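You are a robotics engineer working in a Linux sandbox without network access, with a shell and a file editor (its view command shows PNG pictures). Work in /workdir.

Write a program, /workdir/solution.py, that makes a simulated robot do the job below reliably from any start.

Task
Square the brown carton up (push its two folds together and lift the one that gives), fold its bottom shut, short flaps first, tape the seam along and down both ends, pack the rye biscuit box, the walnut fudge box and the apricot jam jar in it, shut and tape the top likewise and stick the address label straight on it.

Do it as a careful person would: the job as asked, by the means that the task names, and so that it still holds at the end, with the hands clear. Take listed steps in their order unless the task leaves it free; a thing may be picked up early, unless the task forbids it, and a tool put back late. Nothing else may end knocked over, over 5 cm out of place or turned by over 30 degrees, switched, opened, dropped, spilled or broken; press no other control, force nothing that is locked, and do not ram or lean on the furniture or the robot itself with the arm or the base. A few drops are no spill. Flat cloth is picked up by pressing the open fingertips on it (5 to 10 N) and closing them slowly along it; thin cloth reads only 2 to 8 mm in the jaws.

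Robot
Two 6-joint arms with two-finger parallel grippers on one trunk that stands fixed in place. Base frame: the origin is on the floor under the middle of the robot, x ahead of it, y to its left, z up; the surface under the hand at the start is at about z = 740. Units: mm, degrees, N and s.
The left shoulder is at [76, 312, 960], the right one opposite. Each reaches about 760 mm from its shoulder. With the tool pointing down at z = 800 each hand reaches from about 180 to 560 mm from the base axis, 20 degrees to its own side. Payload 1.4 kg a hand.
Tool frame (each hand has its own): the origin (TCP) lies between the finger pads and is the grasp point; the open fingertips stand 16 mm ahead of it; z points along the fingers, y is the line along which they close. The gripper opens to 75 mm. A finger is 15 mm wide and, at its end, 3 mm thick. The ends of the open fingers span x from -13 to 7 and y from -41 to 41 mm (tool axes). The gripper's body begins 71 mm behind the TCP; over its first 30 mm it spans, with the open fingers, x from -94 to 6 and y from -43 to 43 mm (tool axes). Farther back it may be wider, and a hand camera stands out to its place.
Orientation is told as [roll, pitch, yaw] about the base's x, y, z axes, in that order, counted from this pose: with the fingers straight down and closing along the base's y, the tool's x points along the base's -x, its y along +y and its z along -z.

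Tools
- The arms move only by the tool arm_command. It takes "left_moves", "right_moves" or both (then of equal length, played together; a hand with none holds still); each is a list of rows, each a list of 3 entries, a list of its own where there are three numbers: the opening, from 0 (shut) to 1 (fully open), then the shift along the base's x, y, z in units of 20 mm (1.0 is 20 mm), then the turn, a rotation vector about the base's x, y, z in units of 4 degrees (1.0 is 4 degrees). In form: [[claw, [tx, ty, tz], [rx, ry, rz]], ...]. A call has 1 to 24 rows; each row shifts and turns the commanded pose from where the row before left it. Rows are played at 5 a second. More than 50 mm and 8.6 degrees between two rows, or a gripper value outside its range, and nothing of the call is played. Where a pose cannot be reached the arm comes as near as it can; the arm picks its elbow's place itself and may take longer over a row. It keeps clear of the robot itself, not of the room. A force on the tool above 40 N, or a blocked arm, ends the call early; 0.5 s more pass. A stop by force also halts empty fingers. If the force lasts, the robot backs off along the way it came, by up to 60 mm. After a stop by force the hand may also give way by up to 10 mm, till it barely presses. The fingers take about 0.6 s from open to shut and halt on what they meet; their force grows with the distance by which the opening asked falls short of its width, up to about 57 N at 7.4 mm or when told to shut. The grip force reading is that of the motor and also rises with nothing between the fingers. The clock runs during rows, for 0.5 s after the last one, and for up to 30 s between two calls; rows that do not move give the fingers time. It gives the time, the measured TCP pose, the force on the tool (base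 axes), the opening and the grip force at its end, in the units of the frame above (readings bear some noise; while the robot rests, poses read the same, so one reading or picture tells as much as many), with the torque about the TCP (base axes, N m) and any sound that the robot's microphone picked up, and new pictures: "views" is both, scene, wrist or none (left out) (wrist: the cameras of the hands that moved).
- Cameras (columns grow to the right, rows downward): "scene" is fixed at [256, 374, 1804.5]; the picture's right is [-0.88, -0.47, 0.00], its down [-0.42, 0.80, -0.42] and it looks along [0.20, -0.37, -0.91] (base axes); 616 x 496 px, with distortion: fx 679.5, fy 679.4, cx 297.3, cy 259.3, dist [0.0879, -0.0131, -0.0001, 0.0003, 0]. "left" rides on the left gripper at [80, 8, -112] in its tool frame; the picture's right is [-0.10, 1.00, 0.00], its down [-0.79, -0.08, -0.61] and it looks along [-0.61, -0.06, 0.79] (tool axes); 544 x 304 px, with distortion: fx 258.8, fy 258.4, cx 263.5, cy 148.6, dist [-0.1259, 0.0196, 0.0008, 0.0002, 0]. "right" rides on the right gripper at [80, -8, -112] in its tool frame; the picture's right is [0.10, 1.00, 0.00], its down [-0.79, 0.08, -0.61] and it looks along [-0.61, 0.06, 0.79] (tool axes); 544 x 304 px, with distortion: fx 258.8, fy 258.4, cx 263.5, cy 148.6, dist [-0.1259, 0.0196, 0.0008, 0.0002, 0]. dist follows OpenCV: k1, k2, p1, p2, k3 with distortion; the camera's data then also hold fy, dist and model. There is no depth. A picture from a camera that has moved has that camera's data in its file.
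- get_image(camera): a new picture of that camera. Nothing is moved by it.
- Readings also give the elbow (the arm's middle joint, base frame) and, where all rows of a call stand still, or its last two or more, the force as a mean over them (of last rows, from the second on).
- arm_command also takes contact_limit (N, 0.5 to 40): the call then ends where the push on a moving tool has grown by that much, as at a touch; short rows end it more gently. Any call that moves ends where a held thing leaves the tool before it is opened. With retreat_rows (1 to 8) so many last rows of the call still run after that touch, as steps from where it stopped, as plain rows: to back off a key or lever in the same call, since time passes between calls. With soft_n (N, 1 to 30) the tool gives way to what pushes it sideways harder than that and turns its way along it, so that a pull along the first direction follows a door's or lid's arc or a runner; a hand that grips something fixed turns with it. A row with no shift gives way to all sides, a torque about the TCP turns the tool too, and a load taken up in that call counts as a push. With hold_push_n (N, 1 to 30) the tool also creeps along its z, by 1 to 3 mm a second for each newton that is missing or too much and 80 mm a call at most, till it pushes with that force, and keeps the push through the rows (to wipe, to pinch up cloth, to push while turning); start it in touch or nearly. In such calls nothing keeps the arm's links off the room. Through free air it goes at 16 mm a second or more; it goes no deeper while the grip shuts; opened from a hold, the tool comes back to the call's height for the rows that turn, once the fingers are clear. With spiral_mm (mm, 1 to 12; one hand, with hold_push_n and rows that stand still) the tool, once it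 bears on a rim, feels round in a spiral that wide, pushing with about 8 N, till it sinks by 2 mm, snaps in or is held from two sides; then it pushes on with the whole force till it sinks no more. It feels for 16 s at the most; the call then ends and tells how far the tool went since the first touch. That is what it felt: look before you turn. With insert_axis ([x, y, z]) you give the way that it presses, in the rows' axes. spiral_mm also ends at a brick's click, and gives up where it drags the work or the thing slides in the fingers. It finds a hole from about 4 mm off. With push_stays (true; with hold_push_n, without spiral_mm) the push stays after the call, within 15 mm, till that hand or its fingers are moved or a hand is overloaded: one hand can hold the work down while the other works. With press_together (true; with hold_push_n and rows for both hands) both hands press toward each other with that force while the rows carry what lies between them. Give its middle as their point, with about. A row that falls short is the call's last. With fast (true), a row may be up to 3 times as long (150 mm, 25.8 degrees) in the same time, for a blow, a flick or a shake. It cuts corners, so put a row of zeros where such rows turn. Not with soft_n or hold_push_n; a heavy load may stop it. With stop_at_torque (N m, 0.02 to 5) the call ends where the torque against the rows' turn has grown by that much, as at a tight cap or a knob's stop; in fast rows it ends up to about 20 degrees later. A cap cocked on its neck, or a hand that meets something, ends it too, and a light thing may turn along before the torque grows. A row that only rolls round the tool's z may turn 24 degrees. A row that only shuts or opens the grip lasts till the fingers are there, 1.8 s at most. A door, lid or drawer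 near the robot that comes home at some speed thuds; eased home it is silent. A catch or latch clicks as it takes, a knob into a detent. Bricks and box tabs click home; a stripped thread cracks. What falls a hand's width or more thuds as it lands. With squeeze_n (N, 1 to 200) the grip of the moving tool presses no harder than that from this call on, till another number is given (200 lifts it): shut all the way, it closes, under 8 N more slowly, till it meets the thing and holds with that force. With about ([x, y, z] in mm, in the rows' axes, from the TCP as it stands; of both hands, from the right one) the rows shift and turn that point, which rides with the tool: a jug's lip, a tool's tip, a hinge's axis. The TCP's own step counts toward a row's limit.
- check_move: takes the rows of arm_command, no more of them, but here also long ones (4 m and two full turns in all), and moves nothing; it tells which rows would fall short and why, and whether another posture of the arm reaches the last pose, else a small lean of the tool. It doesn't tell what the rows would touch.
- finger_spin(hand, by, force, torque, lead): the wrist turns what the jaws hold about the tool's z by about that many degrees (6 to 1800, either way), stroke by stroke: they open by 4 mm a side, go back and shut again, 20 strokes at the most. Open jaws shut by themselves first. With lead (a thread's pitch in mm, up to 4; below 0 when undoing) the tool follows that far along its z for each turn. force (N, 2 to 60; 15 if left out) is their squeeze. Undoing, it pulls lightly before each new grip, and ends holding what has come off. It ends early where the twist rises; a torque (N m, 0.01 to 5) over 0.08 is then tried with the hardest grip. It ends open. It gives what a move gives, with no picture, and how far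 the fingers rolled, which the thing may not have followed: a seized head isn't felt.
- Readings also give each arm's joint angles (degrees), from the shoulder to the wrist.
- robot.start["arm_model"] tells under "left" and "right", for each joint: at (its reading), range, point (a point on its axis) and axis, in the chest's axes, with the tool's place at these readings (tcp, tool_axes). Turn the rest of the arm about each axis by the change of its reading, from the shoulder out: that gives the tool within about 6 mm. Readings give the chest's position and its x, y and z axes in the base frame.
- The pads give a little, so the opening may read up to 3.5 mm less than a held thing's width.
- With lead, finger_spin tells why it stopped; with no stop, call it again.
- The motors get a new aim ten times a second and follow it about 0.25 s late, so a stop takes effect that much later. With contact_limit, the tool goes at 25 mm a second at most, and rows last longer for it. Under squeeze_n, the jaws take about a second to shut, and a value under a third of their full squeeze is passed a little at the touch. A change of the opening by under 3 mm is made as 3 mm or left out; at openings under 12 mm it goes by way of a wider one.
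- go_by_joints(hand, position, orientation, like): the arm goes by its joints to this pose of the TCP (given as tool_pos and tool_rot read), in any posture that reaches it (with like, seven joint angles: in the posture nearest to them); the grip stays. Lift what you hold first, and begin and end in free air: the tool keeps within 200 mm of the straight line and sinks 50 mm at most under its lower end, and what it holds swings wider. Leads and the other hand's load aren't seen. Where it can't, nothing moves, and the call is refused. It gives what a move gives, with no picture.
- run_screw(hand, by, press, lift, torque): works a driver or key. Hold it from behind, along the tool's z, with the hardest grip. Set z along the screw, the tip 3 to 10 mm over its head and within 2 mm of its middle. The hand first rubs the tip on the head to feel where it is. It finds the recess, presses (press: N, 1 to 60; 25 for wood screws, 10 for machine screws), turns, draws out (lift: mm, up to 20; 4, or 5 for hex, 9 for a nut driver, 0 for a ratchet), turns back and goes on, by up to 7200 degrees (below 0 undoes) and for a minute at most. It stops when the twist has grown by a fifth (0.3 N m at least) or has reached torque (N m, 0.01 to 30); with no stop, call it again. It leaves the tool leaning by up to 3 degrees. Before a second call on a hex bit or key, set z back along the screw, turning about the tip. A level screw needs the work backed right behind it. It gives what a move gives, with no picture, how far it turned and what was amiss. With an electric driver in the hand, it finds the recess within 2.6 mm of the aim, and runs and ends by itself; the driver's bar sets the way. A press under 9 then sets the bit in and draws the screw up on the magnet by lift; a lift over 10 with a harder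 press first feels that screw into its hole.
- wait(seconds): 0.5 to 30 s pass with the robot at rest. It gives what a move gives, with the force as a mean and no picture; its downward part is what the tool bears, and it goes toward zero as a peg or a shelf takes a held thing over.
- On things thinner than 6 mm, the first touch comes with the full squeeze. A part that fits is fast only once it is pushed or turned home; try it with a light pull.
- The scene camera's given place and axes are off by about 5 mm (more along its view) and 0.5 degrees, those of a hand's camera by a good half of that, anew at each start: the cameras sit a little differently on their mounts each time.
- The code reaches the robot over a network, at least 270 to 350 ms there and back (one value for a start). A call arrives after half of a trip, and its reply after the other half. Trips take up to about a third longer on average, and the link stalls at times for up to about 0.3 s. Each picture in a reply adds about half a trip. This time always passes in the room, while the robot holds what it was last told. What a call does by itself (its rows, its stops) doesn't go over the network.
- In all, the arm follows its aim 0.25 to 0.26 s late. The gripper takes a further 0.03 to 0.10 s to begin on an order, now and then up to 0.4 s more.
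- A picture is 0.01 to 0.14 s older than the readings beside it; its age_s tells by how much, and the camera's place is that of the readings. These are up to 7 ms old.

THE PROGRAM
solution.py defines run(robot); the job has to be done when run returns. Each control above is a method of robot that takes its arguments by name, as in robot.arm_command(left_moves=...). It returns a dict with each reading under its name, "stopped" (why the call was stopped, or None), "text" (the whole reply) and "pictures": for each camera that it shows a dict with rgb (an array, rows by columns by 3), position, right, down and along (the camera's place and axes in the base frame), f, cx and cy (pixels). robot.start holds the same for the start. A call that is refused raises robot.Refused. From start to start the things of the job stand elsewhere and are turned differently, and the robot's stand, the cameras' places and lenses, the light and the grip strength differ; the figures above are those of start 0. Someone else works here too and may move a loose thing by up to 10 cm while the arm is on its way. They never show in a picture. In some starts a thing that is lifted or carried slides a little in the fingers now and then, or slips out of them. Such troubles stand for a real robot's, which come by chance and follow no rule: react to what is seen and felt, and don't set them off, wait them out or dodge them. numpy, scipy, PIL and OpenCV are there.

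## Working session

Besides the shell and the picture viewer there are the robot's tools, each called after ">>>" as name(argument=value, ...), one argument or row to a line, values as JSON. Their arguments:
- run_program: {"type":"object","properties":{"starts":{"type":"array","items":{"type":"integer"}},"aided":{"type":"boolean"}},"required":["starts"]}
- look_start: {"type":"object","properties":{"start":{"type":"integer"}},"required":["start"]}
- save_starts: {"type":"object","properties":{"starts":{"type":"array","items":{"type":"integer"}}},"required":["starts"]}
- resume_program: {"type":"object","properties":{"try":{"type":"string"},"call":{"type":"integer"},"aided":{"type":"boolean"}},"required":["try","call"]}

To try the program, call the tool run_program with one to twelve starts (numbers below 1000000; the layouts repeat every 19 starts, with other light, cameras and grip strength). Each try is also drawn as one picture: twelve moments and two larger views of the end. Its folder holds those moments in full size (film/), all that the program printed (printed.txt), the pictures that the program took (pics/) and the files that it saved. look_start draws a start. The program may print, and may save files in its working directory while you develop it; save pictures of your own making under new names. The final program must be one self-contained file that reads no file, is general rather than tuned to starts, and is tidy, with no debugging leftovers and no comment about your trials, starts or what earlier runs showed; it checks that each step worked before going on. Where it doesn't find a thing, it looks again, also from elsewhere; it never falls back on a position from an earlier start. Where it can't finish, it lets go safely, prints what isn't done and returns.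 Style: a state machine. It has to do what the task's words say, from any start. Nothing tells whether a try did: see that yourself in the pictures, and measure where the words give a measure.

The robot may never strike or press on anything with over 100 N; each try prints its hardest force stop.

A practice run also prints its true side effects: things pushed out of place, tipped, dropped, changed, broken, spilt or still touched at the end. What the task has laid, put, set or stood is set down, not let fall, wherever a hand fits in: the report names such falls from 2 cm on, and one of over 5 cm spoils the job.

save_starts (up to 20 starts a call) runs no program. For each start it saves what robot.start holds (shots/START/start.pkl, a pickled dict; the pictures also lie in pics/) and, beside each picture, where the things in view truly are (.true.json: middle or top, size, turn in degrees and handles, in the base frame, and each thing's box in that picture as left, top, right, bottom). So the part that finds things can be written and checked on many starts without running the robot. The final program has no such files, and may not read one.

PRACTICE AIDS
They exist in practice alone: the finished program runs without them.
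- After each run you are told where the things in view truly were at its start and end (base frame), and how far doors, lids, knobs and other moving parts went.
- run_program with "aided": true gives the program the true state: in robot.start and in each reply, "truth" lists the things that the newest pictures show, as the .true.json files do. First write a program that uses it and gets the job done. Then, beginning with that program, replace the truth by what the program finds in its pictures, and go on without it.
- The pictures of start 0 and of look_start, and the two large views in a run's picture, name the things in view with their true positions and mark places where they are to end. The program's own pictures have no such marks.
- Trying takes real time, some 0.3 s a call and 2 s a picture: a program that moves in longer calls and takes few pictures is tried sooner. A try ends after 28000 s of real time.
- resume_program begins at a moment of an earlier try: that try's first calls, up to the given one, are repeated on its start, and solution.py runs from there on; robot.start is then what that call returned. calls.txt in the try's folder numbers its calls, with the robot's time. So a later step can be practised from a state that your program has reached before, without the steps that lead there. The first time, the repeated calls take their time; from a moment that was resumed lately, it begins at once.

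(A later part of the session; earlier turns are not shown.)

```bash
cd /workdir; sed -n 1,520p src/d_job.py
```

```text
# ---------------------------------------------------------------- the job

THINGS = ('flat carton', 'feeder', 'gun', RYE, FUDGE, JAR)
CARTONS = ('flat carton', 'lying carton', 'bottom', 'top')
UNKNOWN = [block((400, 0, 780), (600, 1400, 80)), block((700, 0, 900), (300, 900, 400))]
# Where a hand's camera looks from and at, counted from the things on its side, and the roll of its wrist.
VIEWS = (((60, 60, 330), (0, 50, 0), 0), ((-130, 110, 300), (20, 0, 0), 80), ((90, -110, 280), (0, 0, 0), -50),
         ((-60, -100, 300), (0, 40, 0), -90), ((30, 90, 260), (-20, -90, 0), 60), ((110, 20, 250), (-20, -20, 0), 0))
# The heights at which the left and the right fingers meet the folds, try by try.
FOLD_HEIGHTS = ((3.2, 7.6), (3.2, 9), (4.4, 7.6), (3.2, 6.2), (4.4, 9.3), (2.6, 5))
SCOOP_DIPS = (42, 50)
SLIDES = range(0, 151, 30)
# The roller's place along the seam and over it, the gun's lean, and its push along the seam and upward.
TAPE_START = ((-116, -48, 12, 9, 1), (-116, -30, 12, 9, 1), (-116, -5, 12, 9, 2), (-116, 12, 12, 7, 3), (-112, 23, 10, 3, 1),
              (-103, 21, 8, 2), (-96, 14, 6, 2, -7), (-55, 14, 5, 2, -8), (-15, 14, 5, 2, -8))
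TAPE_END = ((20, 14, 15, 1, -7), (55, 14, 30, 1, -7), (85, 14, 45, 1, -6), (104, 14, 54, 1, -6),
            (118, 12, 57, 0, -5), (131, 2, 59), (131, -10, 59), (116, -16, 59, -7), (116, -58, 59, -7))
TAPE_CUT = ((116, -58, 48, -6), (116, -58, 38, -5), (117, -58, 30, -5))
# The left hand's way into the carton for each of the goods: along the seam, across it, height, dip and lean.
WAYS_IN = {name: [(s, across * part, z, dip, lean * part) for s, z, dip, part in (
    (-5, 985, 72, 0), (-5, 950, 78, 0), (-8, 900, 80, .3), (-12, 860, 80, .6), (-16, 820, 80, 1), (-16, 780, 80, 1))]
    for name, across, lean in ((RYE, 34, 12), (FUDGE, -30, -12))}
WAYS_IN[JAR] = [(-40, 0, 975, 60), (-42, 0, 930, 60), (-60, 0, 905, 60), (-62, 0, 860, 59), (-62, 0, 820, 55), (-62, 0, 779, 54)]


TASKS = ('square the carton up', 'fold and tape the bottom', *(f'pack the {name}' for name in GOODS),
         'fold and tape the top', 'put the tape gun back', 'stick the label on')
# Where the job takes up again when a state has failed, if not with that same state.
RETRY = {**dict.fromkeys(('make_room', 'push_aside', 'square', 'overbend', 'stand_up', 'turn_over'), 'find_carton'),
         **dict.fromkeys(('spread', 'fold_short', 'fold_long'), 'place_carton'),
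         'tape': 'put_gun_down', 'check_seam': 'place_carton', 'lay_label': 'find_label', 'take_label': 'find_label'}
MOST_FAILURES = 4


class Job:
    """Each state is a method that does one step, checks it, and gives the next state or raises Trouble."""

    def __init__(self, robot):
        self.arms = Arms(robot)
        self.world = World(self.arms)
        self.state, self.failed, self.end = 'survey', None, 'bottom'
        self.todo, self.tries = list(TASKS), Counter()
        self.scene = View('scene', robot.start['pictures']['scene'], {})
        self.parks = {hand: self.choose_park(hand) for hand in HANDS}
        self.leaflet, self.place, self.settled = None, None, False
        self.gun_home, self.gun_rest, self.taped = None, None, False

    def run(self):
        while self.state != 'done':
            self.step()
        print('Not done: ' + '; '.join(self.todo) if self.todo else 'The parcel is packed, taped and labelled.')

    def step(self):
        try:
            self.state = getattr(self, self.state)()
        except (Trouble, self.arms.robot.Refused) as trouble:
            print(f'{self.state}: {trouble}')
            self.tries['failed', self.state, self.end] += 1
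            self.failed, self.state = self.state, 'done' if self.state == 'stop' else 'recover'

    def tick(self, task):
        self.todo = [each for each in self.todo if each != task]

    # ------------------------------------------------------------ moving and looking

    def travel(self, hand, pose, *but, **options):
        self.arms.travel(hand, pose, self.world.blocks(*but), **options)

    def choose_park(self, hand):
        """A place at the side from which the arm hides little from the scene camera."""
        side = SIDE[hand]
        rays = np.array([(x, y, TABLE) for x in range(250, 700, 50) for y in range(-450, 451, 50)]) - self.scene.eye
        parks = [Pose(vec(x, y * side, 955), rot(Z, yaw * side) @ DOWN, 1)
                 for x, y, yaw in ((270, 520, 45), (200, 560, 60), (110, 580, 80), (20, 580, 98))]
        return min(parks, key=lambda park: (self.scene.cast(rays, arm_blocks(hand, park, 10))[0] >= 0).sum())

    def park(self, *hands):
        for hand in hands:
            if norm(self.arms.goal(hand).p - self.parks[hand].p) > 30:
                self.travel(hand, self.parks[hand])

    def viewpoint(self, hand, eye, target, wrist=0, grip=1):
        """A free pose that shows the target from about there, with the wrist rolled about as asked."""
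        best, blocks = (-np.inf, None), self.world.blocks()
        for share in (0, .2, .4, .7):
            poses = [looking(hand, eye + (vec(380, 260 * SIDE[hand], 1050) - eye) * share, target, roll)
                     for roll in range(0, 360, 15)]
            q, spare = map(np.array, zip(*(solve(hand, pose.p, pose.R) for pose in poses)))
            free = (spare > 3) & (self.arms.clearance(hand, q, grip, blocks).min(1) > 25)
            score = np.where(free, -np.abs(q[:, 5] - wrist) - 75 * share, -np.inf)
            if score.max() > best[0]:
                best = (score.max(), poses[score.argmax()]._replace(grip=grip))
        return best[1]

    def view_from(self, hand, eye, target, wrist=0):
        pose = self.viewpoint(hand, eye, target, wrist)
        if pose is not None:
            self.travel(hand, pose)
        return self.world.shoot(hand)

    def look(self, name, spread, views):
        """Finds a thing again that has shifted by about the spread; tells whether its edges show there."""
        world = self.world
        before = world[name]
        world.loosen(name, spread)
        found, count = np.sum([world.observe(view, [name])[name] for view in views], 0)
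        if found > .3 * count:
            return True
        world.put(name, before, spread)
        for first in views:
            if world.locate(first, name, spread):
                found, count = np.sum([world.observe(view, [name])[name] for view in views], 0)
                if found > .3 * count:
                    return True
                world.put(name, before, spread)
        return False

    def shows(self, name, rival, views):
        """What share of a thing's edges is found in the views, with its rival taken to be absent."""
        things = self.world.things
        self.world.forget(rival)
        found, count = np.sum([self.world.observe(view, [name], trial=True)[name] for view in views], 0)
        self.world.things = things
        return found / max(count, 1)

    def check_there(self, name, *cameras):
        """Makes sure that nobody has moved a thing while the hand was on its way."""
        world = self.world
        before = (world.mean.copy(), world.cov.copy())
        world.loosen(name, np.full(len(world[name]), 2))
        found, count = np.sum([world.observe(view, [name], trial=True)[name] for view in self.shots('scene', *cameras)], 0)
        world.mean, world.cov = before
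        if found < .25 * count - 3:
            raise Trouble(f'the {name} is not where it was')

    def shots(self, *cameras):
        return [self.world.shoot(camera) for camera in cameras]

    def look_at_goods(self, names):
        """Looks for these goods again, with the left hand from above and with the scene camera."""
        middle = vec(*np.mean([self.world[name][:2] for name in names], 0), TABLE + 20)
        for eye in ((-70, 40, 270), (40, -60, 300), (-110, 120, 250)):
            views = [self.view_from('left', middle + eye, middle), self.world.shoot('scene')]
            names = [name for name in names if not self.look(name, (12, 12, 8), views)]
            if not names:
                return
        raise Trouble(f'the {names[0]} is not to be seen')

    def look_at_flat(self, spread):
        if not self.look('flat carton', spread, self.shots('scene', *HANDS)):
            raise Trouble('the flat carton is not to be seen')

    def table_edge(self):
        return self.leaflet[0] - 375

    def rim(self):
        return Rim(self.end, *self.world[self.end][:4])

    # ------------------------------------------------------------ survey

    def search_view(self, view):
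        world = self.world
        known = list(world.things)
        if known:
            world.observe(view, known)
        for name in THINGS:
            if name not in known:
                world.locate(view, name, (20, 20, 8))
        world.aim(view)
        if self.leaflet is None:
            self.leaflet = next(iter(search(view, 'leaflet')), None)
        world.fixed = UNKNOWN[1:] if self.leaflet is None else standing(LEAFLET)(*self.leaflet)

    def survey(self):
        """Finds the things, and the errors of the joints and cameras from how the views disagree."""
        world = self.world
        world.fixed = UNKNOWN
        self.park(*HANDS)
        world.fixed = []
        self.search_view(world.shoot('scene'))
        for hand, away in (('left', vec(0, 170, 0)), ('right', vec(50, -320, 0))):
            middle = vec(*(world['flat carton'][:2] if 'flat carton' in world.things else (400, 80)), TABLE) + away
            mirror, fixed = vec(1, SIDE[hand], 1), world.fixed
            world.fixed = fixed + UNKNOWN[:1]
            views = [self.view_from(hand, middle + mirror * eye, middle + mirror * aim, wrist)
                     for eye, aim, wrist in VIEWS]
            self.park(hand)
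            world.fixed = fixed
            world.measure_fingertips(hand, views)
            for view in views:
                self.search_view(view)
        if self.leaflet is None:
            self.search_view(self.view_from('right', vec(330, -80, 1080), vec(650, 30, 820)))
            self.park('right')
        missing = [name for name in THINGS if name not in world.things] + ['leaflet'] * (self.leaflet is None)
        if missing:
            raise Trouble('not found: ' + ', '.join(missing))
        self.arms.offsets = {hand: world[hand] for hand in HANDS}
        return 'make_room'

    # ------------------------------------------------------------ squaring up and standing up

    def stance(self, steps, alongs=(-10, -25, -38, 5, 20, 35), pitches=(0, 10, 20, 30, 40, -10, -20), leans=(30,)):
        """The most room that the hands can have, where along the folds that is, and how they tilt for it."""
        blocks = self.world.blocks('flat carton', 'lying carton')

        def best_tilt(along, hand):
            return max((room([{hand: step[hand]} for step in steps(along, (tilt, tilt)) if hand in step], blocks, enough=16)
                        - abs(tilt[0]) / 10 + (tilt[1] - 30) * .8, tilt) for tilt in product(pitches, leans))

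        plans = []
        for along in alongs:
            spare, tilts = zip(*(best_tilt(along, hand) for hand in HANDS))
            plans.append((min(spare) - abs(along + 5) / 12, along, tilts))
        return max(plans)

    def squeezing_stance(self, place, **options):
        def steps(*stance):
            sleeve = Sleeve(*place, *stance)
            return [sleeve.beside(7, (3, 4)), sleeve.squeezed(9, 28, (3, 8)), sleeve.squeezed(90, 4, (3, 8))]

        return self.stance(steps, **options)

    def sliding_room(self, place, shift):
        """The room for bending the carton over and for taking its flap, once it is slid to the right by so much."""
        blocks = self.world.blocks('flat carton', 'lying carton') + [PLATFORM]
        at = place + heading(place[2]) * shift
        clear = min(distances(scatter(lying_carton(*at, angle, 0)), blocks).min() for angle in (85, 135))
        if clear < -10:
            return clear - 6
        scoop = max(room([{'right': pose} for pose in scooping(upper_hinge(*at, 89), at[2] + 90, dip)[1::4]], blocks)
                    for dip in SCOOP_DIPS)
        return min(clear - 4, scoop)

    def later_room(self, place):
        return max(self.sliding_room(place, shift) for shift in SLIDES)

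    def roomier_place(self, place):
        """Where the flat carton can be drawn to have more room beside its folds, and how much it has there."""
        blocks = self.world.blocks('flat carton')
        outline = np.array([(u, v, 10) for u in np.linspace(-101, 251, 17) for v in np.linspace(-128, 128, 13)])

        def clear(x, y, yaw):
            points = vec(x, y, TABLE) + outline @ rot(Z, yaw).T
            folds = x + min(cos(yaw) * u for u in (-101, 251))
            return min(distances(points, blocks).min(), points[:, 0].min() - 150, folds - self.table_edge() - 50)

        def merit(goal):
            if min(clear(*at) for at in np.linspace(place, goal, 5)) < min(clear(*place) - 2, 6):
                return -np.inf
            near_flap = goal[0] + 100 * cos(goal[2]) + 145 * sin(goal[2])
            spare, cost = min(10, near_flap - 175), norm((goal - place) / (25, 25, 10))
            if spare - cost > best[0]:
                spare = min(spare, self.squeezing_stance(goal, alongs=(-35, 30), pitches=(0, 25))[0])
            if spare - cost > best[0]:
                spare = min(spare, self.later_room(goal) + 4)
            return spare - cost

        best = (-np.inf, tuple(place))
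        best = max((merit(goal), tuple(goal)) for goal in (place, place if self.place is None else self.place))
        for spread, count in ((1, 200), (.4, 60), (.2, 30)):
            for goal in best[1] + self.arms.random.normal(size=(count, 3)) * (50, 35, 14) * spread:
                best = max(best, (merit(goal), tuple(goal)))
        return vec(*best[1]), self.squeezing_stance(best[1])[0]

    def make_room(self):
        """Draws the flat carton to where both hands fit beside its folds."""
        arms, world = self.arms, self.world
        place = world['flat carton']
        if self.tries['drawn', 'flat'] >= 6 or min(self.squeezing_stance(place)[0], self.later_room(place) + 3) > 2:
            return 'square'
        self.tries['drawn', 'flat'] += 1
        goal, spare = self.roomier_place(place)
        self.place = goal
        if spare < 0 and not self.tries['pushed aside']:
            return 'push_aside'
        if norm(goal - place) < 8:
            return 'square'
        stance = self.stance(lambda *stance: [Sleeve(*at, *stance).pressing(0) for at in (place, goal)])[1:]
        way = [Sleeve(*at, *stance) for at in np.linspace(place, goal, 5)]
        for hand, pose in way[0].pressing(30).items():
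            self.travel(hand, pose)
        shifts = {hand: way[-1].on_top(hand) - way[0].on_top(hand) for hand in HANDS}
        press = {hand: -Z * (5 + 9 * norm(shifts[hand]) / max(map(norm, shifts.values()))) for hand in HANDS}
        drag = {hand: press[hand] + .5 * norm(press[hand]) * at_most(shifts[hand] / 10, 1) for hand in HANDS}
        arms.together([way[0].pressing(0), way[0].pressing(0, press)], step=6)
        arms.together([sleeve.pressing(0, drag) for sleeve in way], step=8, swing=3, learn=1)
        arms.trim = {hand: trim * (1, 1, 0) for hand, trim in arms.trim.items()}
        arms.together([way[-1].pressing(0, drag)], step=8)
        arms.untrim()
        arms.together([way[-1].pressing(0, press), way[-1].pressing(0), way[-1].pressing(90)], step=12)
        world.put('flat carton', goal, 1)
        self.look_at_flat((15, 15, 5))
        return 'make_room'

    def push_aside(self):
        """Pushes the one of the goods that is nearest to the left fold farther off."""
        arms, world = self.arms, self.world
        self.tries['pushed aside'] += 1
        place = world['flat carton']
        fold = Sleeve(*place).origin - heading(place[2]) * 101
        name = min(GOODS, key=lambda name: distances(fold[None], MODELS[name](*world[name]))[0])
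        along = np.clip((world[name][:2] - fold[:2]) @ heading(place[2] + 90)[:2], -70, 70)
        sleeve = Sleeve(*place, along, ((0, 4), (0, 0)))
        self.travel('left', sleeve.finger('left', -90, 70))
        arms.move(left=sleeve.finger('left', -90, 17), step=15, learn=.8)
        arms.move(left=[sleeve.finger('left', u, z) for u, z in ((-115, 12), (-195, 12), (-175, 14), (-170, 90))], step=8)
        world.put(name, world[name] - sleeve.u * 50, 1)
        self.look_at_goods(GOODS)
        return 'make_room'

    def feel_table(self, sleeve):
        """Sets the fingertips on the table beside the folds, and learns its height from that."""
        arms = self.arms
        for hand, pose in sleeve.beside(9, (-14, -14)).items():
            for _ in range(3):
                touched = arms.move(**{hand: pose}, step=1.3, contact_limit=7)
                arms.shift(hand, arms.goal(hand).R[:, 2] * 3, step=1.5, rest=2)
                if not touched or arms.force(hand)[2] > 4:
                    break
            if touched:
                self.world.touch_table(hand)
            arms.shift(hand, Z * 8)
        self.world.settle()
        self.settled = True

    def fold_gives(self, sleeve, heights):
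        """Pushes the folds together and lifts the right one; they come nearer if it gives."""
        arms, low = self.arms, (4, 4.5)

        def misses(poses):
            return {hand: poses[hand].aim - arms.pose(hand).p for hand in HANDS}

        def span_after(*steps):
            arms.together([sleeve.squeezed(*step, heights) for step in steps], step=7, swing=3)
            return norm(np.subtract(*(pose.p + pose.R @ vec(-3, 0, 16) for pose in map(arms.pose, HANDS))))

        arms.together([sleeve.beside(8, low)], step=6, learn=1)
        sleeve.floor += max(arms.force('left')[2] - 5, 0) / 5
        arms.together([sleeve.beside(-3, low), sleeve.squeezed(2, 5, low)], step=3)
        sleeve.felt = {hand: -miss @ sleeve.u for hand, miss in misses(sleeve.squeezed(2, 5, low)).items()}
        gives = False
        if max(map(abs, sleeve.felt.values())) < 14 and sleeve.felt['left'] - sleeve.felt['right'] < 16:
            for _ in range(4):
                arms.together([sleeve.beside(7, heights), sleeve.beside(0, heights)], step=3.5, learn=.8)
                sleeve.floor += max(arms.force('left')[2] - 7, 0) / 7
                if all(abs(miss[2]) < .6 and abs(miss @ sleeve.u) < 1.5
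                       for miss in misses(sleeve.beside(0, heights)).values()):
                    break
            if span_after((2, 6)) > 340:
                flat = span_after((3, 16))
                span_after((8, 21), (9, 24))
                gives = span_after((9, 29)) > flat - 25 and 6 < flat - span_after((14, 22), (22, 18), (32, 16)) < 45
        if not gives:
            arms.together([sleeve.squeezed(2, 0, heights), sleeve.beside(7, (5, 10)), sleeve.beside(12, (30, 30))], step=8)
        return gives

    def square(self):
        """Pushes the folds together and lifts the right one, which gives."""
        arms, world = self.arms, self.world
        before = world['flat carton']
        spare, *stance = self.squeezing_stance(before, leans=(30, 24))
        if spare < -4 and self.tries['drawn', 'flat'] < 6:
            return 'make_room'
        if spare < -12:
            raise Trouble('there is no room beside the folds')
        for hand, pose in Sleeve(*before, *stance).beside(9, (40, 40)).items():
            self.travel(hand, pose)
        self.look_at_flat((3, 3, 1))
        if norm(world['flat carton'] - before) > 10:
            return 'square'
        sleeve = Sleeve(*world['flat carton'], *stance)
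        arms.together([sleeve.beside(9, (14, 16))], step=15, learn=.8)
        if not self.settled:
            self.feel_table(sleeve)
        place = world['flat carton']
        sleeve = Sleeve(*place, *stance)
        heights = FOLD_HEIGHTS[self.tries['squeezed'] % len(FOLD_HEIGHTS)]
        self.tries['squeezed'] += 1
        if not self.fold_gives(sleeve, heights):
            self.look_at_flat((14, 14, 5))
            if self.tries['squeezed'] >= 2 * len(FOLD_HEIGHTS):
                raise Trouble('the carton stayed flat')
            return 'square'
        arms.together([sleeve.squeezed(angle, np.interp(angle, (40, 90), (15, 4)), heights)
                       for angle in range(40, 91, 10)], step=7)
        arms.together([sleeve.squeezed(angle, 0, heights) for angle in range(90, 29, -10)], step=12)
        arms.move(right=[sleeve.finger('right', 250, 85), sleeve.finger('right', 245, 135)], step=15)
        world.put('lying carton', (*place, 40, 0), (4, 4, 2, 10, 1))
        world.loosen('flat carton', (6, 6, 3))
        views = self.shots('scene', *HANDS)
        if self.shows('lying carton', 'flat carton', views) < self.shows('flat carton', 'lying carton', views):
            world.forget('lying carton')
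            raise Trouble('the carton stayed flat')
        world.forget('flat carton')
        self.look('lying carton', (1, 1, 1, 1, 1), views)
        return 'overbend'

    def overbend(self):
        """Bends the walls over beyond upright so that they stay up, first sliding the carton off the goods."""
        arms, world = self.arms, self.world
        place, start = world['lying carton'][:3], world['lying carton'][3]

        def plan(shift):
            def steps(*stance):
                sleeve = Sleeve(*place, *stance)
                return [sleeve.opened(start, 0), sleeve.opened(90, 0), sleeve.opened(90, shift),
                        {'right': sleeve.astride(135, shift, 8)}]

            spare, *stance = self.stance(steps, (-30, 0, 30), (0, 15, 30, -15), (30, 18))
            return min(spare, self.sliding_room(place, shift)) - abs(shift - np.clip(place[1] + 60, 0, 150)) / 25, shift, stance

        _, shift, stance = max(map(plan, SLIDES))
        sleeve = Sleeve(*place, *stance)
        out = min(25, 152 - 150 * cos(start))
        ready = {'left': sleeve.finger('left', -110, 10), 'right': sleeve.astride(start, 0, -35, out)}
        for hand, pose in ready.items():
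            if self.failed is not None and norm(arms.goal(hand).p - pose.p) > 110:
                self.travel(hand, pose._replace(p=pose.p + Z * 30))
        arms.together([ready], step=15, learn=.8)
        arms.move(right=sleeve.astride(start, 0, 10, out), step=8)
        arms.together([sleeve.opened(angle, 0) for angle in np.linspace(start, 90, 9)], step=8)
        arms.move(right=sleeve.astride(90, 0, 9), step=5)
        if arms.pose('right').p[2] - arms.goal('right').p[2] < 3:
            arms.move(right=[sleeve.astride(angle, 0) for angle in np.linspace(90, start, 6)] + [sleeve.astride(start, 0, -60)], step=12)
            raise Trouble('the fold slipped from the fingers')
        arms.together([sleeve.opened(90, 0), sleeve.opened(90, shift)], step=10)
        arms.move(right=[sleeve.astride(100, shift), sleeve.astride(100, shift, 8)], step=6)
        place = place + sleeve.u * shift
        world.put('lying carton', (*place, 100, 0), 1)
        arms.move(left=[sleeve.finger('left', shift - 145, 28), sleeve.finger('left', shift - 175, 90)], step=15)
        self.park('left')
        arms.move(right=[sleeve.astride(angle, shift, 8) for angle in range(100, 136, 5)], step=8)
        arms.wait(8)
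        arms.move(right=[sleeve.astride(angle, shift, press) for angle, press in (
            (135, 0), (125, -3), (115, -6), (105, -10), (95, -18), (85, -35), (85, -60))], step=9)
        world.put('lying carton', (*place, 89, 0), 1)
        return 'stand_up'

    def work_steps(self, rim):
        """The poses at which folding and taping that end come nearest to limits: without the gun, and with it."""
        folding = [rim.spreading(40, 64, 4), rim.folding_near(0, 24), rim.folding_far(0, 12), rim.folding_far(90),
                   {'left': rim.on_creased(94), 'right': rim.fork(-8, 0, 10)}, {'left': rim.pinch_left(-8, .6, 50)},
                   {'left': rim.pinch_left(48), 'right': rim.fork(-8, 0, 10)}, {'left': rim.on_left(14, 12)},
                   {'left': rim.on_left(90, 2, 24), 'right': rim.on_right(-12, 25)}, {'right': rim.on_right(90, force=13)}]
        if rim.end == 'top':
            folding += [{'left': rim.inside(*way[0])} for way in WAYS_IN.values()]
        taping = [{'left': rim.holding(2, 18), 'right': rim.taping(-130, -50, 12)}]
        taping += [{'left': rim.holding_aside(3, 14), 'right': rim.taping(*step)}
                   for step in TAPE_END[2::3] + TAPE_CUT[-1:]]
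        return folding, taping

    def choose_place(self, end):
        """Where on the table the carton leaves the arms the most room with that end up."""
        blocks = self.world.blocks('lying carton', 'bottom', 'top')

        def spare(place):
            rim = Rim(end, *place)
            feet = np.array([rim.at(s, o, 760 - RIM[end]) for s in (-105, -50, 0, 50, 105) for o in (-80, 0, 80)])
            least = min(distances(feet, blocks).min() - 6, rim.at(60, -45, 0)[0] - self.table_edge())
            if least > -5:
                folding, taping = self.work_steps(rim)
                least = min(least, room(taping, blocks, gun_balls()))
                least = min(least, room(folding, blocks) + 5)
            return least - norm((vec(*place) - (430, 25, 149)) / (20, 20, 2))

        place = max(product((410, 435, 460), (-10, 15, 40), (144, 150, 156)), key=spare)
        for by in ((12, 15, 3), (6, 8, 1.5)):
            place = max([place] + [place + sign * step for step in np.diag(by) for sign in (1, -1)], key=spare)
        return vec(*place)

    def stand_up(self):
        """Takes the carton by its upper bottom flap and stands it on its top flaps."""
        arms, world = self.arms, self.world
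        x, y, yaw, _, _ = world['lying carton']
        middle = vec(x, y, 820)
        views = [self.view_from('right', middle + rot(Z, yaw + 90) @ vec(-190, -130, 220), middle)]
        if not self.look('lying carton', (12, 12, 5, 12, 3), self.shots('scene') + views):
            raise Trouble('the carton is not to be seen')
        x, y, yaw, angle, _ = world['lying carton']
        if angle < 66:
            raise Trouble('the walls sank back')
        azimuth = yaw + 90
        hinge = upper_hinge(x, y, yaw, angle)
        blocks = world.blocks('lying carton')
        self.place = self.choose_place('bottom')
        rim = Rim('bottom', *self.place)
        dip = max(SCOOP_DIPS, key=lambda dip: room(
            [{'right': pose} for pose in scooping(hinge, azimuth, dip)], blocks, enough=10) - dip / 10)
        last = max((78, 70, 62, 54), key=lambda last: min(slack('right', rim.tipped(95, last)), 6) + last / 20)
        way = scooping(hinge, azimuth, dip)
        self.travel('right', way[0])
        arms.move(right=way[1:3], step=10)
        arms.move(right=way[3:] + [way[-1]._replace(grip=0)], step=5, rest=3)
        if not 1 < arms.gap('right') < 8:
            raise Trouble('the flap is not in the fingers')
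        lifted = flap_pinch(hinge + heading(azimuth) * 10 + Z * 25, azimuth, dip)
        arms.move(right=[lifted, rim.tipped(55, last, 12)], step=15, swing=4, learn=.7)
        world.forget('lying carton')
        arms.move(right=[rim.tipped(tilt, last, lift) for tilt, lift in (
            (55, 4), (65, 3), (75, 2), (85, -1), (90, -7))], step=8, learn=0)
        arms.jaws('right', .6)
        arms.shift('right', -arms.goal('right').R[:, 2] * 55, step=15)
        world.put('bottom', (*self.place, angle - 90, 0, 0, (90 - last) * .4 - 4, 0), 1)
        return 'place_carton'

    def view_carton(self, spread):
        """Looks at the upright carton from the scene camera and with both hands."""
        rim = self.rim()
        target = rim.at(0, 0, -10)
        views = [self.view_from('right', rim.at(-40, -260, 170), target),
                 self.view_from('left', rim.at(230, 170, 170), target)]
        views = self.shots('scene') + views
        if not self.look(self.end, spread, views):
            raise Trouble('the carton is not to be seen')
        return views

    def place_carton(self):
```

```bash
cd /workdir; sed -n 520,1040p src/d_job.py
```

```text
    def place_carton(self):
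        """Draws the carton by its left flap to the place that was chosen."""
        arms, world = self.arms, self.world
        self.view_carton((14, 14, 5, 4, 3, 3, 8, 3))
        self.tick(TASKS[0])
        state = world[self.end]
        off = state[:3] - self.place
        if norm(off[:2]) < 10 and abs(off[2]) < 2.5 or self.tries['drawn', self.end] >= 3:
            return 'turn_gun' if self.gun_home is None else 'spread'
        self.tries['drawn', self.end] += 1
        rim, goal = self.rim(), Rim(self.end, *self.place, state[3])
        self.travel('left', rim.pinch_top(state[6], .6, 65))
        arms.move(left=rim.pinch_top(state[6], .6), step=10, learn=.7)
        arms.move(left=rim.pinch_top(state[6]), rest=3)
        arms.move(left=goal.pinch_top(0), step=8, swing=2.5, learn=1)
        arms.move(left=goal.pinch_top(0))
        arms.jaws('left', .5)
        arms.move(left=goal.pinch_top(0, .5, 65), step=15)
        world.put(self.end, (*self.place, *state[3:6], min(state[6], 3), state[7]), 1)
        return 'place_carton'

    # ------------------------------------------------------------ folding

    def set_flaps(self, *angles):
        self.world.put(self.end, (*self.world[self.end][:4], *angles), 1)

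    def spread(self):
        """Bends the long flaps outward, so that the short ones pass between them."""
        arms, rim = self.arms, self.rim()
        near, far, left, right = self.world[self.end][4:]
        out = -12 - FLAP * sin(max(left, right, 0))
        for hand, pose in rim.spreading(out, 125).items():
            self.travel(hand, pose)
        arms.together([rim.spreading(out, 78)], step=12, learn=.7)
        arms.together([rim.spreading(*step) for step in ((0, 75), (20, 72, 3.5), (40, 64, 4), (-5, 75), (-5, 125))], step=8)
        self.set_flaps(near, far, -8, -8)
        return 'pack' if self.end == 'top' else 'fold_short'

    def fold_short(self):
        """Creases the near flap, folds the far one, lays the near one down and leaves the right hand on both."""
        arms = self.arms
        self.view_carton((8, 8, 6, 6, 3, 3, 5, 5))
        rim = self.rim()
        left, right = self.world[self.end][6:]
        for hand, pose in rim.folding_near(0, 24).items():
            self.travel(hand, pose)
        arms.together([rim.folding_near(0, 2)], step=6, learn=.7)
        for angles in ((6, 14), (24, 34), (46, 58), (76, 94)):
            arms.together([rim.folding_near(angle) for angle in angles], step=8, learn=.5)
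        arms.untrim()
        arms.move(left=[rim.on_near(angle, effort=ramp(angle, 50, 95)) for angle in (75, 55, 40)]
                  + [rim.behind_near(16, 30), rim.behind_near(12)], step=12, learn=.7)
        arms.move(right=rim.on_far(0, 60, 0, 27), step=12, learn=.7)
        arms.together([rim.folding_far(0, 8), rim.folding_far(0, 2)], step=4, learn=.6)
        for angles in ((6, 14), (24, 34), (46, 58), (76, 92)):
            arms.together([rim.folding_far(angle) for angle in angles], step=8, learn=.3)
        arms.untrim()
        arms.move(left=[rim.behind_near(12), rim.behind_near(12, 35), rim.on_creased(45, 6)],
                  right=rim.folding_far(92)['right'], step=12, learn=.7)
        arms.move(left=[rim.on_creased(angle) for angle in (55, 70, 85, 94)], step=8)
        arms.move(right=[rim.on_far(90, 63, -32, 0, grip) for grip in (.6, .7, .8, .9, 1)], step=6, learn=.6)
        arms.move(right=[rim.fork(-4, 12, 6), rim.fork(-8, 0, 10)], step=6)
        arms.move(left=rim.on_creased(80, 30), step=8)
        self.set_flaps(95, 95, left, right)
        return 'fold_long'

    def look_at_carton(self, spread):
        if not self.look(self.end, spread, self.shots('scene', 'left')):
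            raise Trouble('the carton is not to be seen')
        return self.rim()

    def fold_long(self):
        """Bends the left flap over the short ones, folds the right one, and leaves the left hand on both."""
        arms, rim = self.arms, self.rim()
        arms.move(left=[Pose(rim.at(150, 40, 70), None, .6), rim.pinch_left(-8, .6, 60)], step=20, learn=.6)
        rim = self.look_at_carton((7, 7, 4, 3, 6, 6, 3, 3))
        near, far, left, _ = self.world[self.end][4:]
        if min(near, far) < 80:
            raise Trouble('a short flap is not down')
        arms.move(left=[rim.pinch_left(left, .6, back, 0) for back in (40, 0)], step=10, learn=.6)
        arms.move(left=[Pose(None, None, grip) for grip in (.3, 0, 0, 0)])
        if not 1 < arms.gap('left') < 8:
            raise Trouble('the left flap is not in the fingers')
        for angles in ((0, 10, 20), (30, 40, 48)):
            arms.move(left=[rim.pinch_left(angle) for angle in angles], step=8, swing=4, learn=.6)
        arms.move(left=rim.pinch_left(28), step=8, swing=4)
        arms.jaws('left', .3)
        arms.move(left=[rim.pinch_left(28, .3, 45), Pose(rim.at(130, 105, 75), rim.on_left(0).R, 0), rim.on_left(14, 12)],
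                  step=15, learn=.7)
        arms.move(left=[rim.on_left(angle, 1, force) for angle, force in ((24, 1), (40, 4), (56, 6), (73, 6), (90, 8))], step=7)
        arms.move(left=rim.on_left(90, 2, 24), step=6)
        arms.move(right=[rim.fork(40), Pose(rim.at(0, -70, 115), rim.from_right(55)),
                         Pose(rim.at(25, -150, 110), rim.on_right(60).R, 0), rim.on_right(-12, 25)], step=20, learn=.6)
        arms.move(right=rim.on_right(-8), step=6, learn=.6)
        for angles in ((0, 12), (25, 40), (55, 70), (88,)):
            arms.move(right=[rim.on_right(angle) for angle in angles], step=8, learn=.4)
        arms.untrim()
        arms.move(right=rim.on_right(90, force=13), step=6)
        arms.move(left=[rim.on_left(*step) for step in ((90, 2, 5), (65, 2, 2), (40, 8), (35, 35))]
                  + [Pose(rim.at(135, 50, 95), rim.holding(0).R, .8)], step=12, learn=.6)
        self.set_flaps(90, 90, 45, 90)
        rim = self.look_at_carton((6, 6, 3, 3, 3, 3, 8, 2))
        arms.move(left=[rim.holding(z, 0, o) for z, o in ((80, 28), (52, 20))], step=12, learn=.7)
        arms.move(left=[rim.holding(*step) for step in ((42, 1, 11), (30, 4, 4), (16, 7, 0), (2, 18, 0))], step=6)
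        arms.move(right=[rim.on_right(90, 5, 0), rim.on_right(85, 70, 0)], step=12)
        if arms.pose('left').p[2] > rim.holding(10).p[2]:
            raise Trouble('the long flaps do not go down')
        self.set_flaps(90, 90, 89, 89)
        return 'fetch_gun'

    # ------------------------------------------------------------ taping

    def look_at_gun(self):
        middle = vec(*self.world['gun'][:2], TABLE + 30)
        for eye in ((-30, 20, 290), (-110, -60, 260), (40, 90, 280)):
            if self.look('gun', (12, 12, 8), [self.view_from('right', middle + eye, middle), self.world.shoot('scene')]):
                return self.world['gun']
        raise Trouble('the tape gun is not to be seen')

    def gun_room(self, places):
        """The room that the gun and the hand that turns it have at these places, and the hand's best pitch."""
        blocks = self.world.blocks('gun')
        middles = np.array([roller + GUN_BALLS[:, :3] @ axes.T for roller, axes in map(lying_gun, places)])
        clear = (distances(middles, blocks + [PLATFORM]) - GUN_BALLS[:, 3]).min(1)
        spare, pitch = max((room([{'right': gun_pinch(place, pitch, lift, .7)} for place in places[::3] for lift in (0, 70)],
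                                 blocks, enough=12) - abs(pitch) / 10, pitch) for pitch in (0, 15, 30, -15))
        return min(spare, clear[1:].min() + 4), pitch

    def choose_rest(self, home):
        """Where the gun is to lie between its uses, turned so that the hand can take it as taping needs."""
        blocks = self.world.blocks('gun')

        def merit(place):
            held = [{'right': gun_grip(*lying_gun(place, lift), .7)} for lift in (0, 120)]
            spare = min(room(held, blocks, enough=12), place[0] - self.table_edge() - 30)
            if spare > -5:
                spare = min(spare, self.gun_room(gun_turning(home, place))[0])
            return spare - norm((place - home) / (25, 25, 25))

        best = max((home * (1, 1, 0) + step for step in product((-60, -20, 30), (-70, -20, 20), (45, 65, 85))), key=merit)
        return max([best] + [best + sign * step for step in np.diag((20., 20, 10)) for sign in (1, -1)], key=merit)

    def grip_gun(self, pose_at):
        """Comes down on the handle and takes it with the hardest grip."""
        arms = self.arms
        self.travel('right', pose_at(75))
        arms.move(right=pose_at(40), step=15, learn=.8)
        self.check_there('gun', 'right')
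        if arms.move(right=pose_at(0), step=5, contact_limit=14):
            raise Trouble('the fingers came down on the tape gun')
        arms.move(right=pose_at(0), learn=.8)
        arms.move(right=[pose_at(0)._replace(grip=grip) for grip in (.5, .3, 0, 0, 0)], squeeze_n=200)
        if not 15 < arms.gap('right') < 30:
            raise Trouble('the handle of the tape gun is not in the fingers')

    def lay_gun(self, place):
        """Turns the gun on the table into that place."""
        arms, start = self.arms, self.world['gun']
        way = gun_turning(start, place)
        pitch = self.gun_room(way)[1]
        self.grip_gun(lambda lift: gun_pinch(start, pitch, lift, .7))
        if self.gun_home is None:
            self.gun_home = start
        arms.move(right=[gun_pinch(at, pitch, 18) for at in way], step=10, swing=5, learn=.5)
        arms.move(right=gun_pinch(place, pitch, 2), step=5)
        arms.jaws('right', .7)
        self.world.put('gun', place, 1)
        arms.move(right=gun_pinch(place, pitch, 80, .7), step=15)

    def turn_gun(self):
        place = self.look_at_gun()
        self.gun_rest = self.choose_rest(place)
        self.lay_gun(self.gun_rest)
        return 'spread'

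    def return_gun(self):
        off = self.look_at_gun() - self.gun_home
        if norm(off[:2]) < 18 and abs(off[2]) < 12:
            self.tick('put the tape gun back')
            return 'take_label'
        self.tries['returned'] += 1
        if self.tries['returned'] > MOST_FAILURES:
            return 'take_label'
        self.lay_gun(self.gun_home)
        return 'return_gun'

    def fetch_gun(self):
        arms = self.arms
        self.gun_rest = place = self.look_at_gun()
        self.grip_gun(lambda lift: gun_grip(*lying_gun(place, lift), .7))
        self.world.forget('gun')
        arms.load['right'] = gun_balls()
        arms.move(right=gun_grip(*lying_gun(place, 150)), step=15)
        return 'tape'

    def look_at_roller(self):
        """By how much the roller is off the place that the hand's reading gives, in the gun's axes."""
        view = self.world.shoot('left')
        self.world.loosen(self.end, (3, 3, 1.5, 1, 1, 1, 1, 1))
        self.world.observe(view, [self.end])
        roller, axes = held_gun(self.arms.pose('right'))
        slips = np.array(list(product(range(-14, 27), [0], range(-20, 21))))

        def tape_at(lengths, widths):
            points = slips[:, None] + np.array(list(product(lengths, [-8], widths)))
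            return view.share('roll', roller + points @ axes.T)

        lengths, widths = range(-24, 5, 4), range(-22, 23, 4)
        match = tape_at(lengths, widths) - tape_at(lengths, (-31, -27, 27, 31)) - tape_at((9, 12, 15), widths) / 2
        return slips[match.argmax()] if match.max() > .3 else vec(8, 0, 0)

    def tape(self):
        """Runs the tape up the far wall, along the seam and down the near wall, and cuts it there."""
        arms, rim, slip = self.arms, self.rim(), np.zeros(3)

        def along(steps, shares=(0, .7, 0), **options):
            arms.move(right=[rim.taping(*step, slip=slip) for step in steps], **options)
            roller, axes = held_gun(arms.pose('right'))
            miss = (rim.at(steps[-1][0], 0, steps[-1][1]) - roller - axes @ slip) @ rim.axes
            arms.trim['right'] = at_most(arms.trim['right'] + rim.way(*miss * shares), 22)

        def unroll(*stretches, **options):
            """Tells whether the tape came off the roll over each of the stretches, in one piece."""
            whole = True
            for steps in stretches:
                arms.heard = ''
                along(steps, **options)
                whole &= 'rip' in arms.heard and 'snap' not in arms.heard
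            return whole

        self.taped = False
        self.travel('right', rim.taping(-140, 50, 12))
        along([(-137, 28, 12)], (.8, .8, .8), step=10)
        slip, rim = self.look_at_roller(), self.rim()
        along([(-135, -15, 12)], (.7, .7, .7), step=12)
        along([(-128, -58, 12)], (.6, .8, .6), step=8)
        along(TAPE_START[:1], step=4, rest=2)
        along(TAPE_START[1:2], step=4)
        whole = unroll(TAPE_START[2:6], shares=(0, 1, 0), step=5) & unroll(TAPE_START[6:8], step=6)
        if not unroll(TAPE_START[8:], step=8):
            raise Trouble('the tape did not unroll')
        arms.untrim('left')
        arms.move(left=[rim.holding(30), Pose(rim.holding(80).p + rim.way(35, 30, 0)), rim.holding_aside(45)], step=15, learn=.8)
        arms.move(left=[rim.holding_aside(8), rim.holding_aside(3, 16)], step=6)
        whole &= unroll(TAPE_END[:1], TAPE_END[1:2], TAPE_END[2:4], TAPE_END[4:8], TAPE_END[8:], step=7, swing=5)
        arms.heard = ''
        along(TAPE_CUT, step=6, swing=4)
        along([(145, -45, 30), (155, 60, 20)], step=15)
        arms.shift('left', rim.way(0, 40, 70), step=15)
        self.taped = whole and 'snap' in arms.heard
        return 'put_gun_down'

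    def put_gun_down(self):
        arms, place = self.arms, self.gun_rest
        self.park('left')
        if arms.load['right']:
            self.travel('right', gun_grip(*lying_gun(place, 110)))
            arms.move(right=gun_grip(*lying_gun(place, 25)), step=15, learn=.8)
            arms.move(right=gun_grip(*lying_gun(place, -2)), step=5, rest=1)
            arms.untrim('right')
            arms.move(right=gun_grip(*lying_gun(place)))
            arms.jaws('right', .7)
            arms.load['right'] = ()
            arms.move(right=gun_grip(*lying_gun(place, 90), .7), step=15)
        self.world.put('gun', place, 1)
        return 'check_seam'

    def check_seam(self):
        """Looks whether the flaps stay shut under tape that covers the seam; if the strip is not whole, lays another."""
        views = self.view_carton((8, 8, 3, 3, 1, 1, 8, 8))
        rim = self.rim()
        if min(self.world[self.end][6:]) < 70:
            raise Trouble('the flaps sprang open again')
        self.tries['taped', self.end] += 1
        if not self.taped and self.tries['taped', self.end] < 3:
            self.set_flaps(90, 90, 90, 90)
            self.travel('left', rim.holding(50))
            self.arms.move(left=[rim.holding(10), rim.holding(2, 18)], step=6)
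            return 'fetch_gun'
        self.set_flaps(90, 90, 90, 90)
        self.tick(f'fold and tape the {self.end}')
        return 'turn_over' if self.end == 'bottom' else 'return_gun'

    # ------------------------------------------------------------ turning over and packing

    def swing_over(self, start, end, height):
        """Lifts the carton between two fingertips off its middle, so that it swings a quarter turn, and sets it down.

        start and end are each a rim, the fingertips' place along its seam and their height.
        """
        arms, (rim, s, z), (goal, end_s, end_z) = self.arms, start, end
        arms.together([rim.between(s, z, 22)], step=15, learn=.9)
        arms.together([rim.between(s, z), rim.between(s, z, 0, 18)], step=5, rest=1)
        arms.together([rim.between(s, height, 0, 18, .45)], step=6, rest=2)
        arms.together([goal.between(end_s + 30, height, 0, 18, .45)], step=10)
        arms.together([goal.between(end_s, end_z, 0, 18)], step=6)
        arms.together([goal.between(end_s, end_z), goal.between(end_s, end_z, 25)], step=8)

    def turn_over(self):
        arms, world, rim = self.arms, self.world, self.rim()
        self.place = self.choose_place('top')
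        blocks = world.blocks('bottom')

        def merit(shift):
            goal = Rim('top', *(self.place + shift))
            clear = distances(scatter(MODELS['top'](*(self.place + shift), 0, 0, 0, 0, 0)), blocks).min()
            return min(room([goal.between(8, 843, 25), goal.between(-29, 886, 25)], blocks, enough=15), clear - 20) - norm(shift) / 8

        shift = max(product((0, -20, -40), (0, 20, 40, 60, -20), (0,)), key=merit)
        goal = Rim('top', *(self.place + shift))
        for hand, pose in rim.between(45, 940, 40).items():
            self.travel(hand, pose)
        self.swing_over((rim, 45, 860), (goal, -29, 886), 945)
        self.swing_over((goal, 8, 843), (goal, 0, 838), 900)
        arms.together([goal.between(0, 960, 40)], step=20)
        world.forget('bottom')
        self.end = 'top'
        world.put('top', (*(self.place + shift), rim.skew, 0, 0, 0, 0), 1)
        return 'place_carton'

    def lies_inside(self, name):
        """Whether the colour of one of the goods shows in the carton, from above."""
        rim = self.rim()
        view = self.view_from('left', rim.at(25, 0, 230), rim.at(0, 0, -80))
        self.world.aim(view)
        floor = np.array([[rim.at(s, o, -68) for s in range(-85, 86, 4) for o in range(-65, 66, 4)]])
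        return view.share(COLOURS[name], floor)[0] > .015

    def pack(self):
        """Puts the next of the goods into the carton."""
        arms, world = self.arms, self.world
        name = next((name for name in GOODS if f'pack the {name}' in self.todo), None)
        if name is None:
            return 'fold_short'
        self.park('right')
        self.look_at_goods([name])
        place, blocks = world[name], world.blocks(name)
        azimuth = max(range(-90, 91, 15) if name == JAR else wrap(place[2] + vec(0, 180)), key=lambda azimuth: room(
            [{'left': goods_grip(name, place, azimuth, lift)} for lift in (0, 80)], blocks, enough=15) - abs(azimuth + 10) / 30)
        self.travel('left', goods_grip(name, place, azimuth, 80))
        if not self.look(name, (4, 4, 3), self.shots('left', 'scene')) or norm((world[name] - place)[:2]) > 15:
            raise Trouble(f'the {name} is not where it was')
        azimuth += (world[name][2] - place[2]) * (name != JAR)
        place = world[name]
        arms.move(left=goods_grip(name, place, azimuth, 45), step=15, learn=.8)
        if arms.move(left=goods_grip(name, place, azimuth), step=5, contact_limit=10):
            raise Trouble(f'the fingers came down on the {name}')
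        arms.jaws('left', 0, squeeze_n=30)
        arms.move(left=goods_grip(name, place, azimuth, 90, 0), step=15)
        if abs(arms.gap('left') - GOODS[name][1] + 2) > 7:
            raise Trouble(f'the {name} is not in the fingers')
        hand = goods_grip(name, place, azimuth)
        arms.load['left'] = [(*((vec(*place[:2], TABLE + 20) + heading(azimuth) * along - hand.p) @ hand.R), 34)
                             for along in ((0,) if name == JAR else (-35, 0, 35))]
        way = [self.rim().inside(*step) for step in WAYS_IN[name]]
        self.travel('left', way[0], name, step=25)
        arms.move(left=way[:-1], step=12, learn=.7)
        arms.move(left=way[-1], step=6)
        arms.jaws('left', (arms.gap('left') + 10) / OPENING)
        arms.load['left'] = ()
        arms.move(left=way[::-1], step=15)
        if not self.lies_inside(name):
            raise Trouble(f'the {name} is not in the carton')
        world.forget(name)
        self.tick(f'pack the {name}')
        return 'pack'

    # ------------------------------------------------------------ labelling

    def take_label(self):
        """Pinches the label's free end and peels it off the feeder."""
        arms, world = self.arms, self.world
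        self.park('left')
        middle = vec(*world['feeder'][:2], TABLE + 75)
        if not self.look('feeder', (8, 8, 4), [self.view_from('right', middle + (-130, -40, 190), middle), world.shoot('scene')]):
            raise Trouble('the label is not to be seen')
        blocks = world.blocks('feeder')
        dip = max(range(25, 56, 5), key=lambda dip: room(
            [{'right': pose} for pose in peeling(*world['feeder'], dip)], blocks, enough=10) - dip / 8)
        self.travel('right', peeling(*world['feeder'], dip)[0])
        self.look('feeder', (3, 3, 1), self.shots('right'))
        way = peeling(*world['feeder'], dip)
        arms.move(right=way[1], step=8, learn=.9)
        arms.move(right=way[2], step=6, learn=.7)
        arms.move(right=way[3:6], step=4, rest=3, squeeze_n=200)
        arms.move(right=way[6:], step=8)
        arms.load['right'] = [(-3 + 35 * side, 0, 100 - 15 * side, 14) for side in (-1, 0, 1)]
        return 'lay_label'

    def lay_label(self):
        """Lines the label up over the right flap, lays it down from its far end on, and lets go of it."""
        arms, world, rim = self.arms, self.world, self.rim()
        azimuth, dip, free = rim.seam - 180, 25, 92
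        tips = rim.at(-52, LABEL_ASIDE, 16) - heading(azimuth, dip + 9) * free
        self.travel('right', label_pinch(tips + Z * 15, azimuth, dip))
        self.view_from('left', rim.at(-20, 110, 220), rim.at(0, LABEL_ASIDE, 20))
        for _ in range(2):
            arms.move(right=label_pinch(tips, azimuth, dip), step=8, learn=.9)
            hand = arms.pose('right')
            held = hand.p + hand.R @ vec(-3, 0, 16)
            world.put('label', (*(held + heading(azimuth, dip + 9) * free), azimuth, dip + 9), 1)
            world.loosen('top', (3, 3, 1.5, 1, 1, 1, 1, 1))
            views = self.shots('scene', 'left')
            for view in views:
                world.observe(view, ['top'])
            if not self.look('label', (6, 6, 6, 4, 5), views):
                world.forget('label')
                raise Trouble('the label is not in the fingers')
            rim, (*end, pointing, _) = self.rim(), world['label']
            swing = wrap(rim.seam - 180 - pointing)
            span = rot(Z, swing) @ (held - end)
            azimuth, tips = azimuth + swing, rim.at(-52, LABEL_ASIDE, 16) + span
        world.forget('label')
        arms.load['right'] = ()
        free, slope = np.hypot(span @ rim.a, span[2]), atan2(span[2], span @ rim.a)
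        arms.move(right=label_pinch(tips, azimuth, dip), learn=.7)
        arms.move(right=[label_pinch(rim.at(free * cos(t) - 52, LABEL_ASIDE + span @ rim.d, 2 + free * sin(t)), azimuth, dip)
                         for t in np.linspace(slope, 7, 6)], step=4)
        self.travel('left', rim.on_label(-42, 40))
        arms.move(left=rim.on_label(-42, 12), step=10, learn=.9)
        arms.move(left=rim.dabbing(-42) + rim.dabbing(-24) + rim.dabbing(-6)[:-1], step=12)
        tips = rim.at(free - 53, LABEL_ASIDE + span @ rim.d, 2 + free * sin(7))
        arms.move(right=label_pinch(tips, azimuth, dip, 14), rest=2)
        arms.move(right=[label_pinch(tips + rim.way(*by), azimuth, dip, 14) for by in ((30, 0, 0), (90, -60, 50))], step=6)
        arms.move(left=rim.on_label(-6, 12))
        return 'press_label'

    def press_label(self):
        arms, world, rim = self.arms, self.world, self.rim()
        for aside in (0, -22, 22):
            arms.move(left=[pose for s in (-42, -24, -6, 12, 29, 45) for pose in rim.dabbing(s, aside)], step=15)
        arms.move(left=rim.on_label(40, 80), step=15)
        views = self.view_carton((4, 4, 2, 1, 1, 1, 1, 1))
        rim = self.rim()
        world.put('label', (*rim.at(-52, LABEL_ASIDE, 2.5), rim.seam - 180, 0), 1)
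        seen = self.look('label', (8, 6, .5, 4, 2), views)
        *_, pointing, dip = world['label']
        world.forget('label')
        if not seen or abs(dip) > 4:
            raise Trouble('the label does not lie flat')
        if abs(wrap(pointing - rim.seam, 180)) < 6:
            self.tick('stick the label on')
        return 'stop'

    def find_label(self):
        return 'take_label'

    # ------------------------------------------------------------ when a step has failed

    def draw_back(self, hand):
        """Takes the hand off what it works on; what it carries stays in it."""
        arms = self.arms
        arms.untrim(hand)
        p, R, grip, _ = arms.pose(hand)
        if arms.load[hand] and arms.gap(hand) < 8:
            arms.load[hand] = ()
        if norm(p - self.parks[hand].p) > 30:
            back = 0 if arms.load[hand] else -R[:, 2] * 45
            up = Z * np.clip(1020 - p[2], 0, 70)
            with suppress(Blocked):
                arms.move(**{hand: Pose(p, R, 0 if arms.load[hand] else min(grip + .2, 1))}, rest=2)
            for to in (p + back, p + back + up):
                with suppress(Blocked):
                    arms.move(**{hand: Pose(to, R)}, step=12)

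    def recover(self):
        for hand in ('right',) if self.failed == 'fetch_gun' else HANDS:
            self.draw_back(hand)
        if self.failed == 'recover' or self.tries['failed', self.failed, self.end] > MOST_FAILURES:
            return 'stop'
        return RETRY.get(self.failed, self.failed)

    def find_carton(self):
        """Finds out whether the carton is flat, lies open or stands, and where."""
        world = self.world
        known = {name: world[name] for name in CARTONS if name in world.slots}
        self.park(*HANDS)
        world.forget(*CARTONS)
        middle = vec(430, 30, 800)
        x, y, yaw = known.get('lying carton', known['flat carton'])[:3]
        if TASKS[0] in self.todo:
            guesses = [('flat carton', (x, y, yaw), (12, 12, 5))]
            guesses += [('lying carton', (x, y, yaw, angle, 0), (12, 12, 5, 12, 8)) for angle in (35, 60, 85)]
            guesses += [('bottom', (*self.place, 0, 0, 0, 0, 0), (14, 14, 5, 4, 3, 3, 8, 3))] * (self.failed == 'stand_up')
        else:
            guesses = [('bottom', known['bottom'], (14, 14, 5, 2, 1, 1, 1, 1)),
                       ('top', (*self.place, 0, 0, 0, 0, 0), (14, 14, 5, 4, 3, 3, 3, 3))]
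        views = self.shots('scene')
        world.fixed, fixed = world.fixed + [block(middle, (400, 500, 260))], world.fixed
        try:
            views += [self.view_from(hand, middle + vec(-90, 190 * SIDE[hand], 300), middle) for hand in HANDS]
        finally:
            world.fixed = fixed
        best = (0, None, None)
        for name, state, spread in guesses:
            world.put(name, state, spread)
            if world.locate(views[0], name, spread) and self.look(name, np.divide(spread, 3), views):
                best = max(best, (self.shows(name, name, views), name, tuple(world[name])))
            world.forget(name)
        share, name, state = best
        if share < .35:
            raise Trouble('the carton is not to be seen')
        world.put(name, state, 1)
        if name == 'lying carton':
            return 'overbend' if state[3] < 70 else 'stand_up'
        if name == 'flat carton':
            return 'make_room'
        self.end = name
        return 'turn_over' if name == 'bottom' and TASKS[1] not in self.todo else 'place_carton'

    def stop(self):
        """Sets down what the hands hold, and takes them clear."""
        if self.arms.load['right'] and self.arms.gap('right') > 8:
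            self.put_gun_down()
        self.park(*HANDS)
        return 'done'
```

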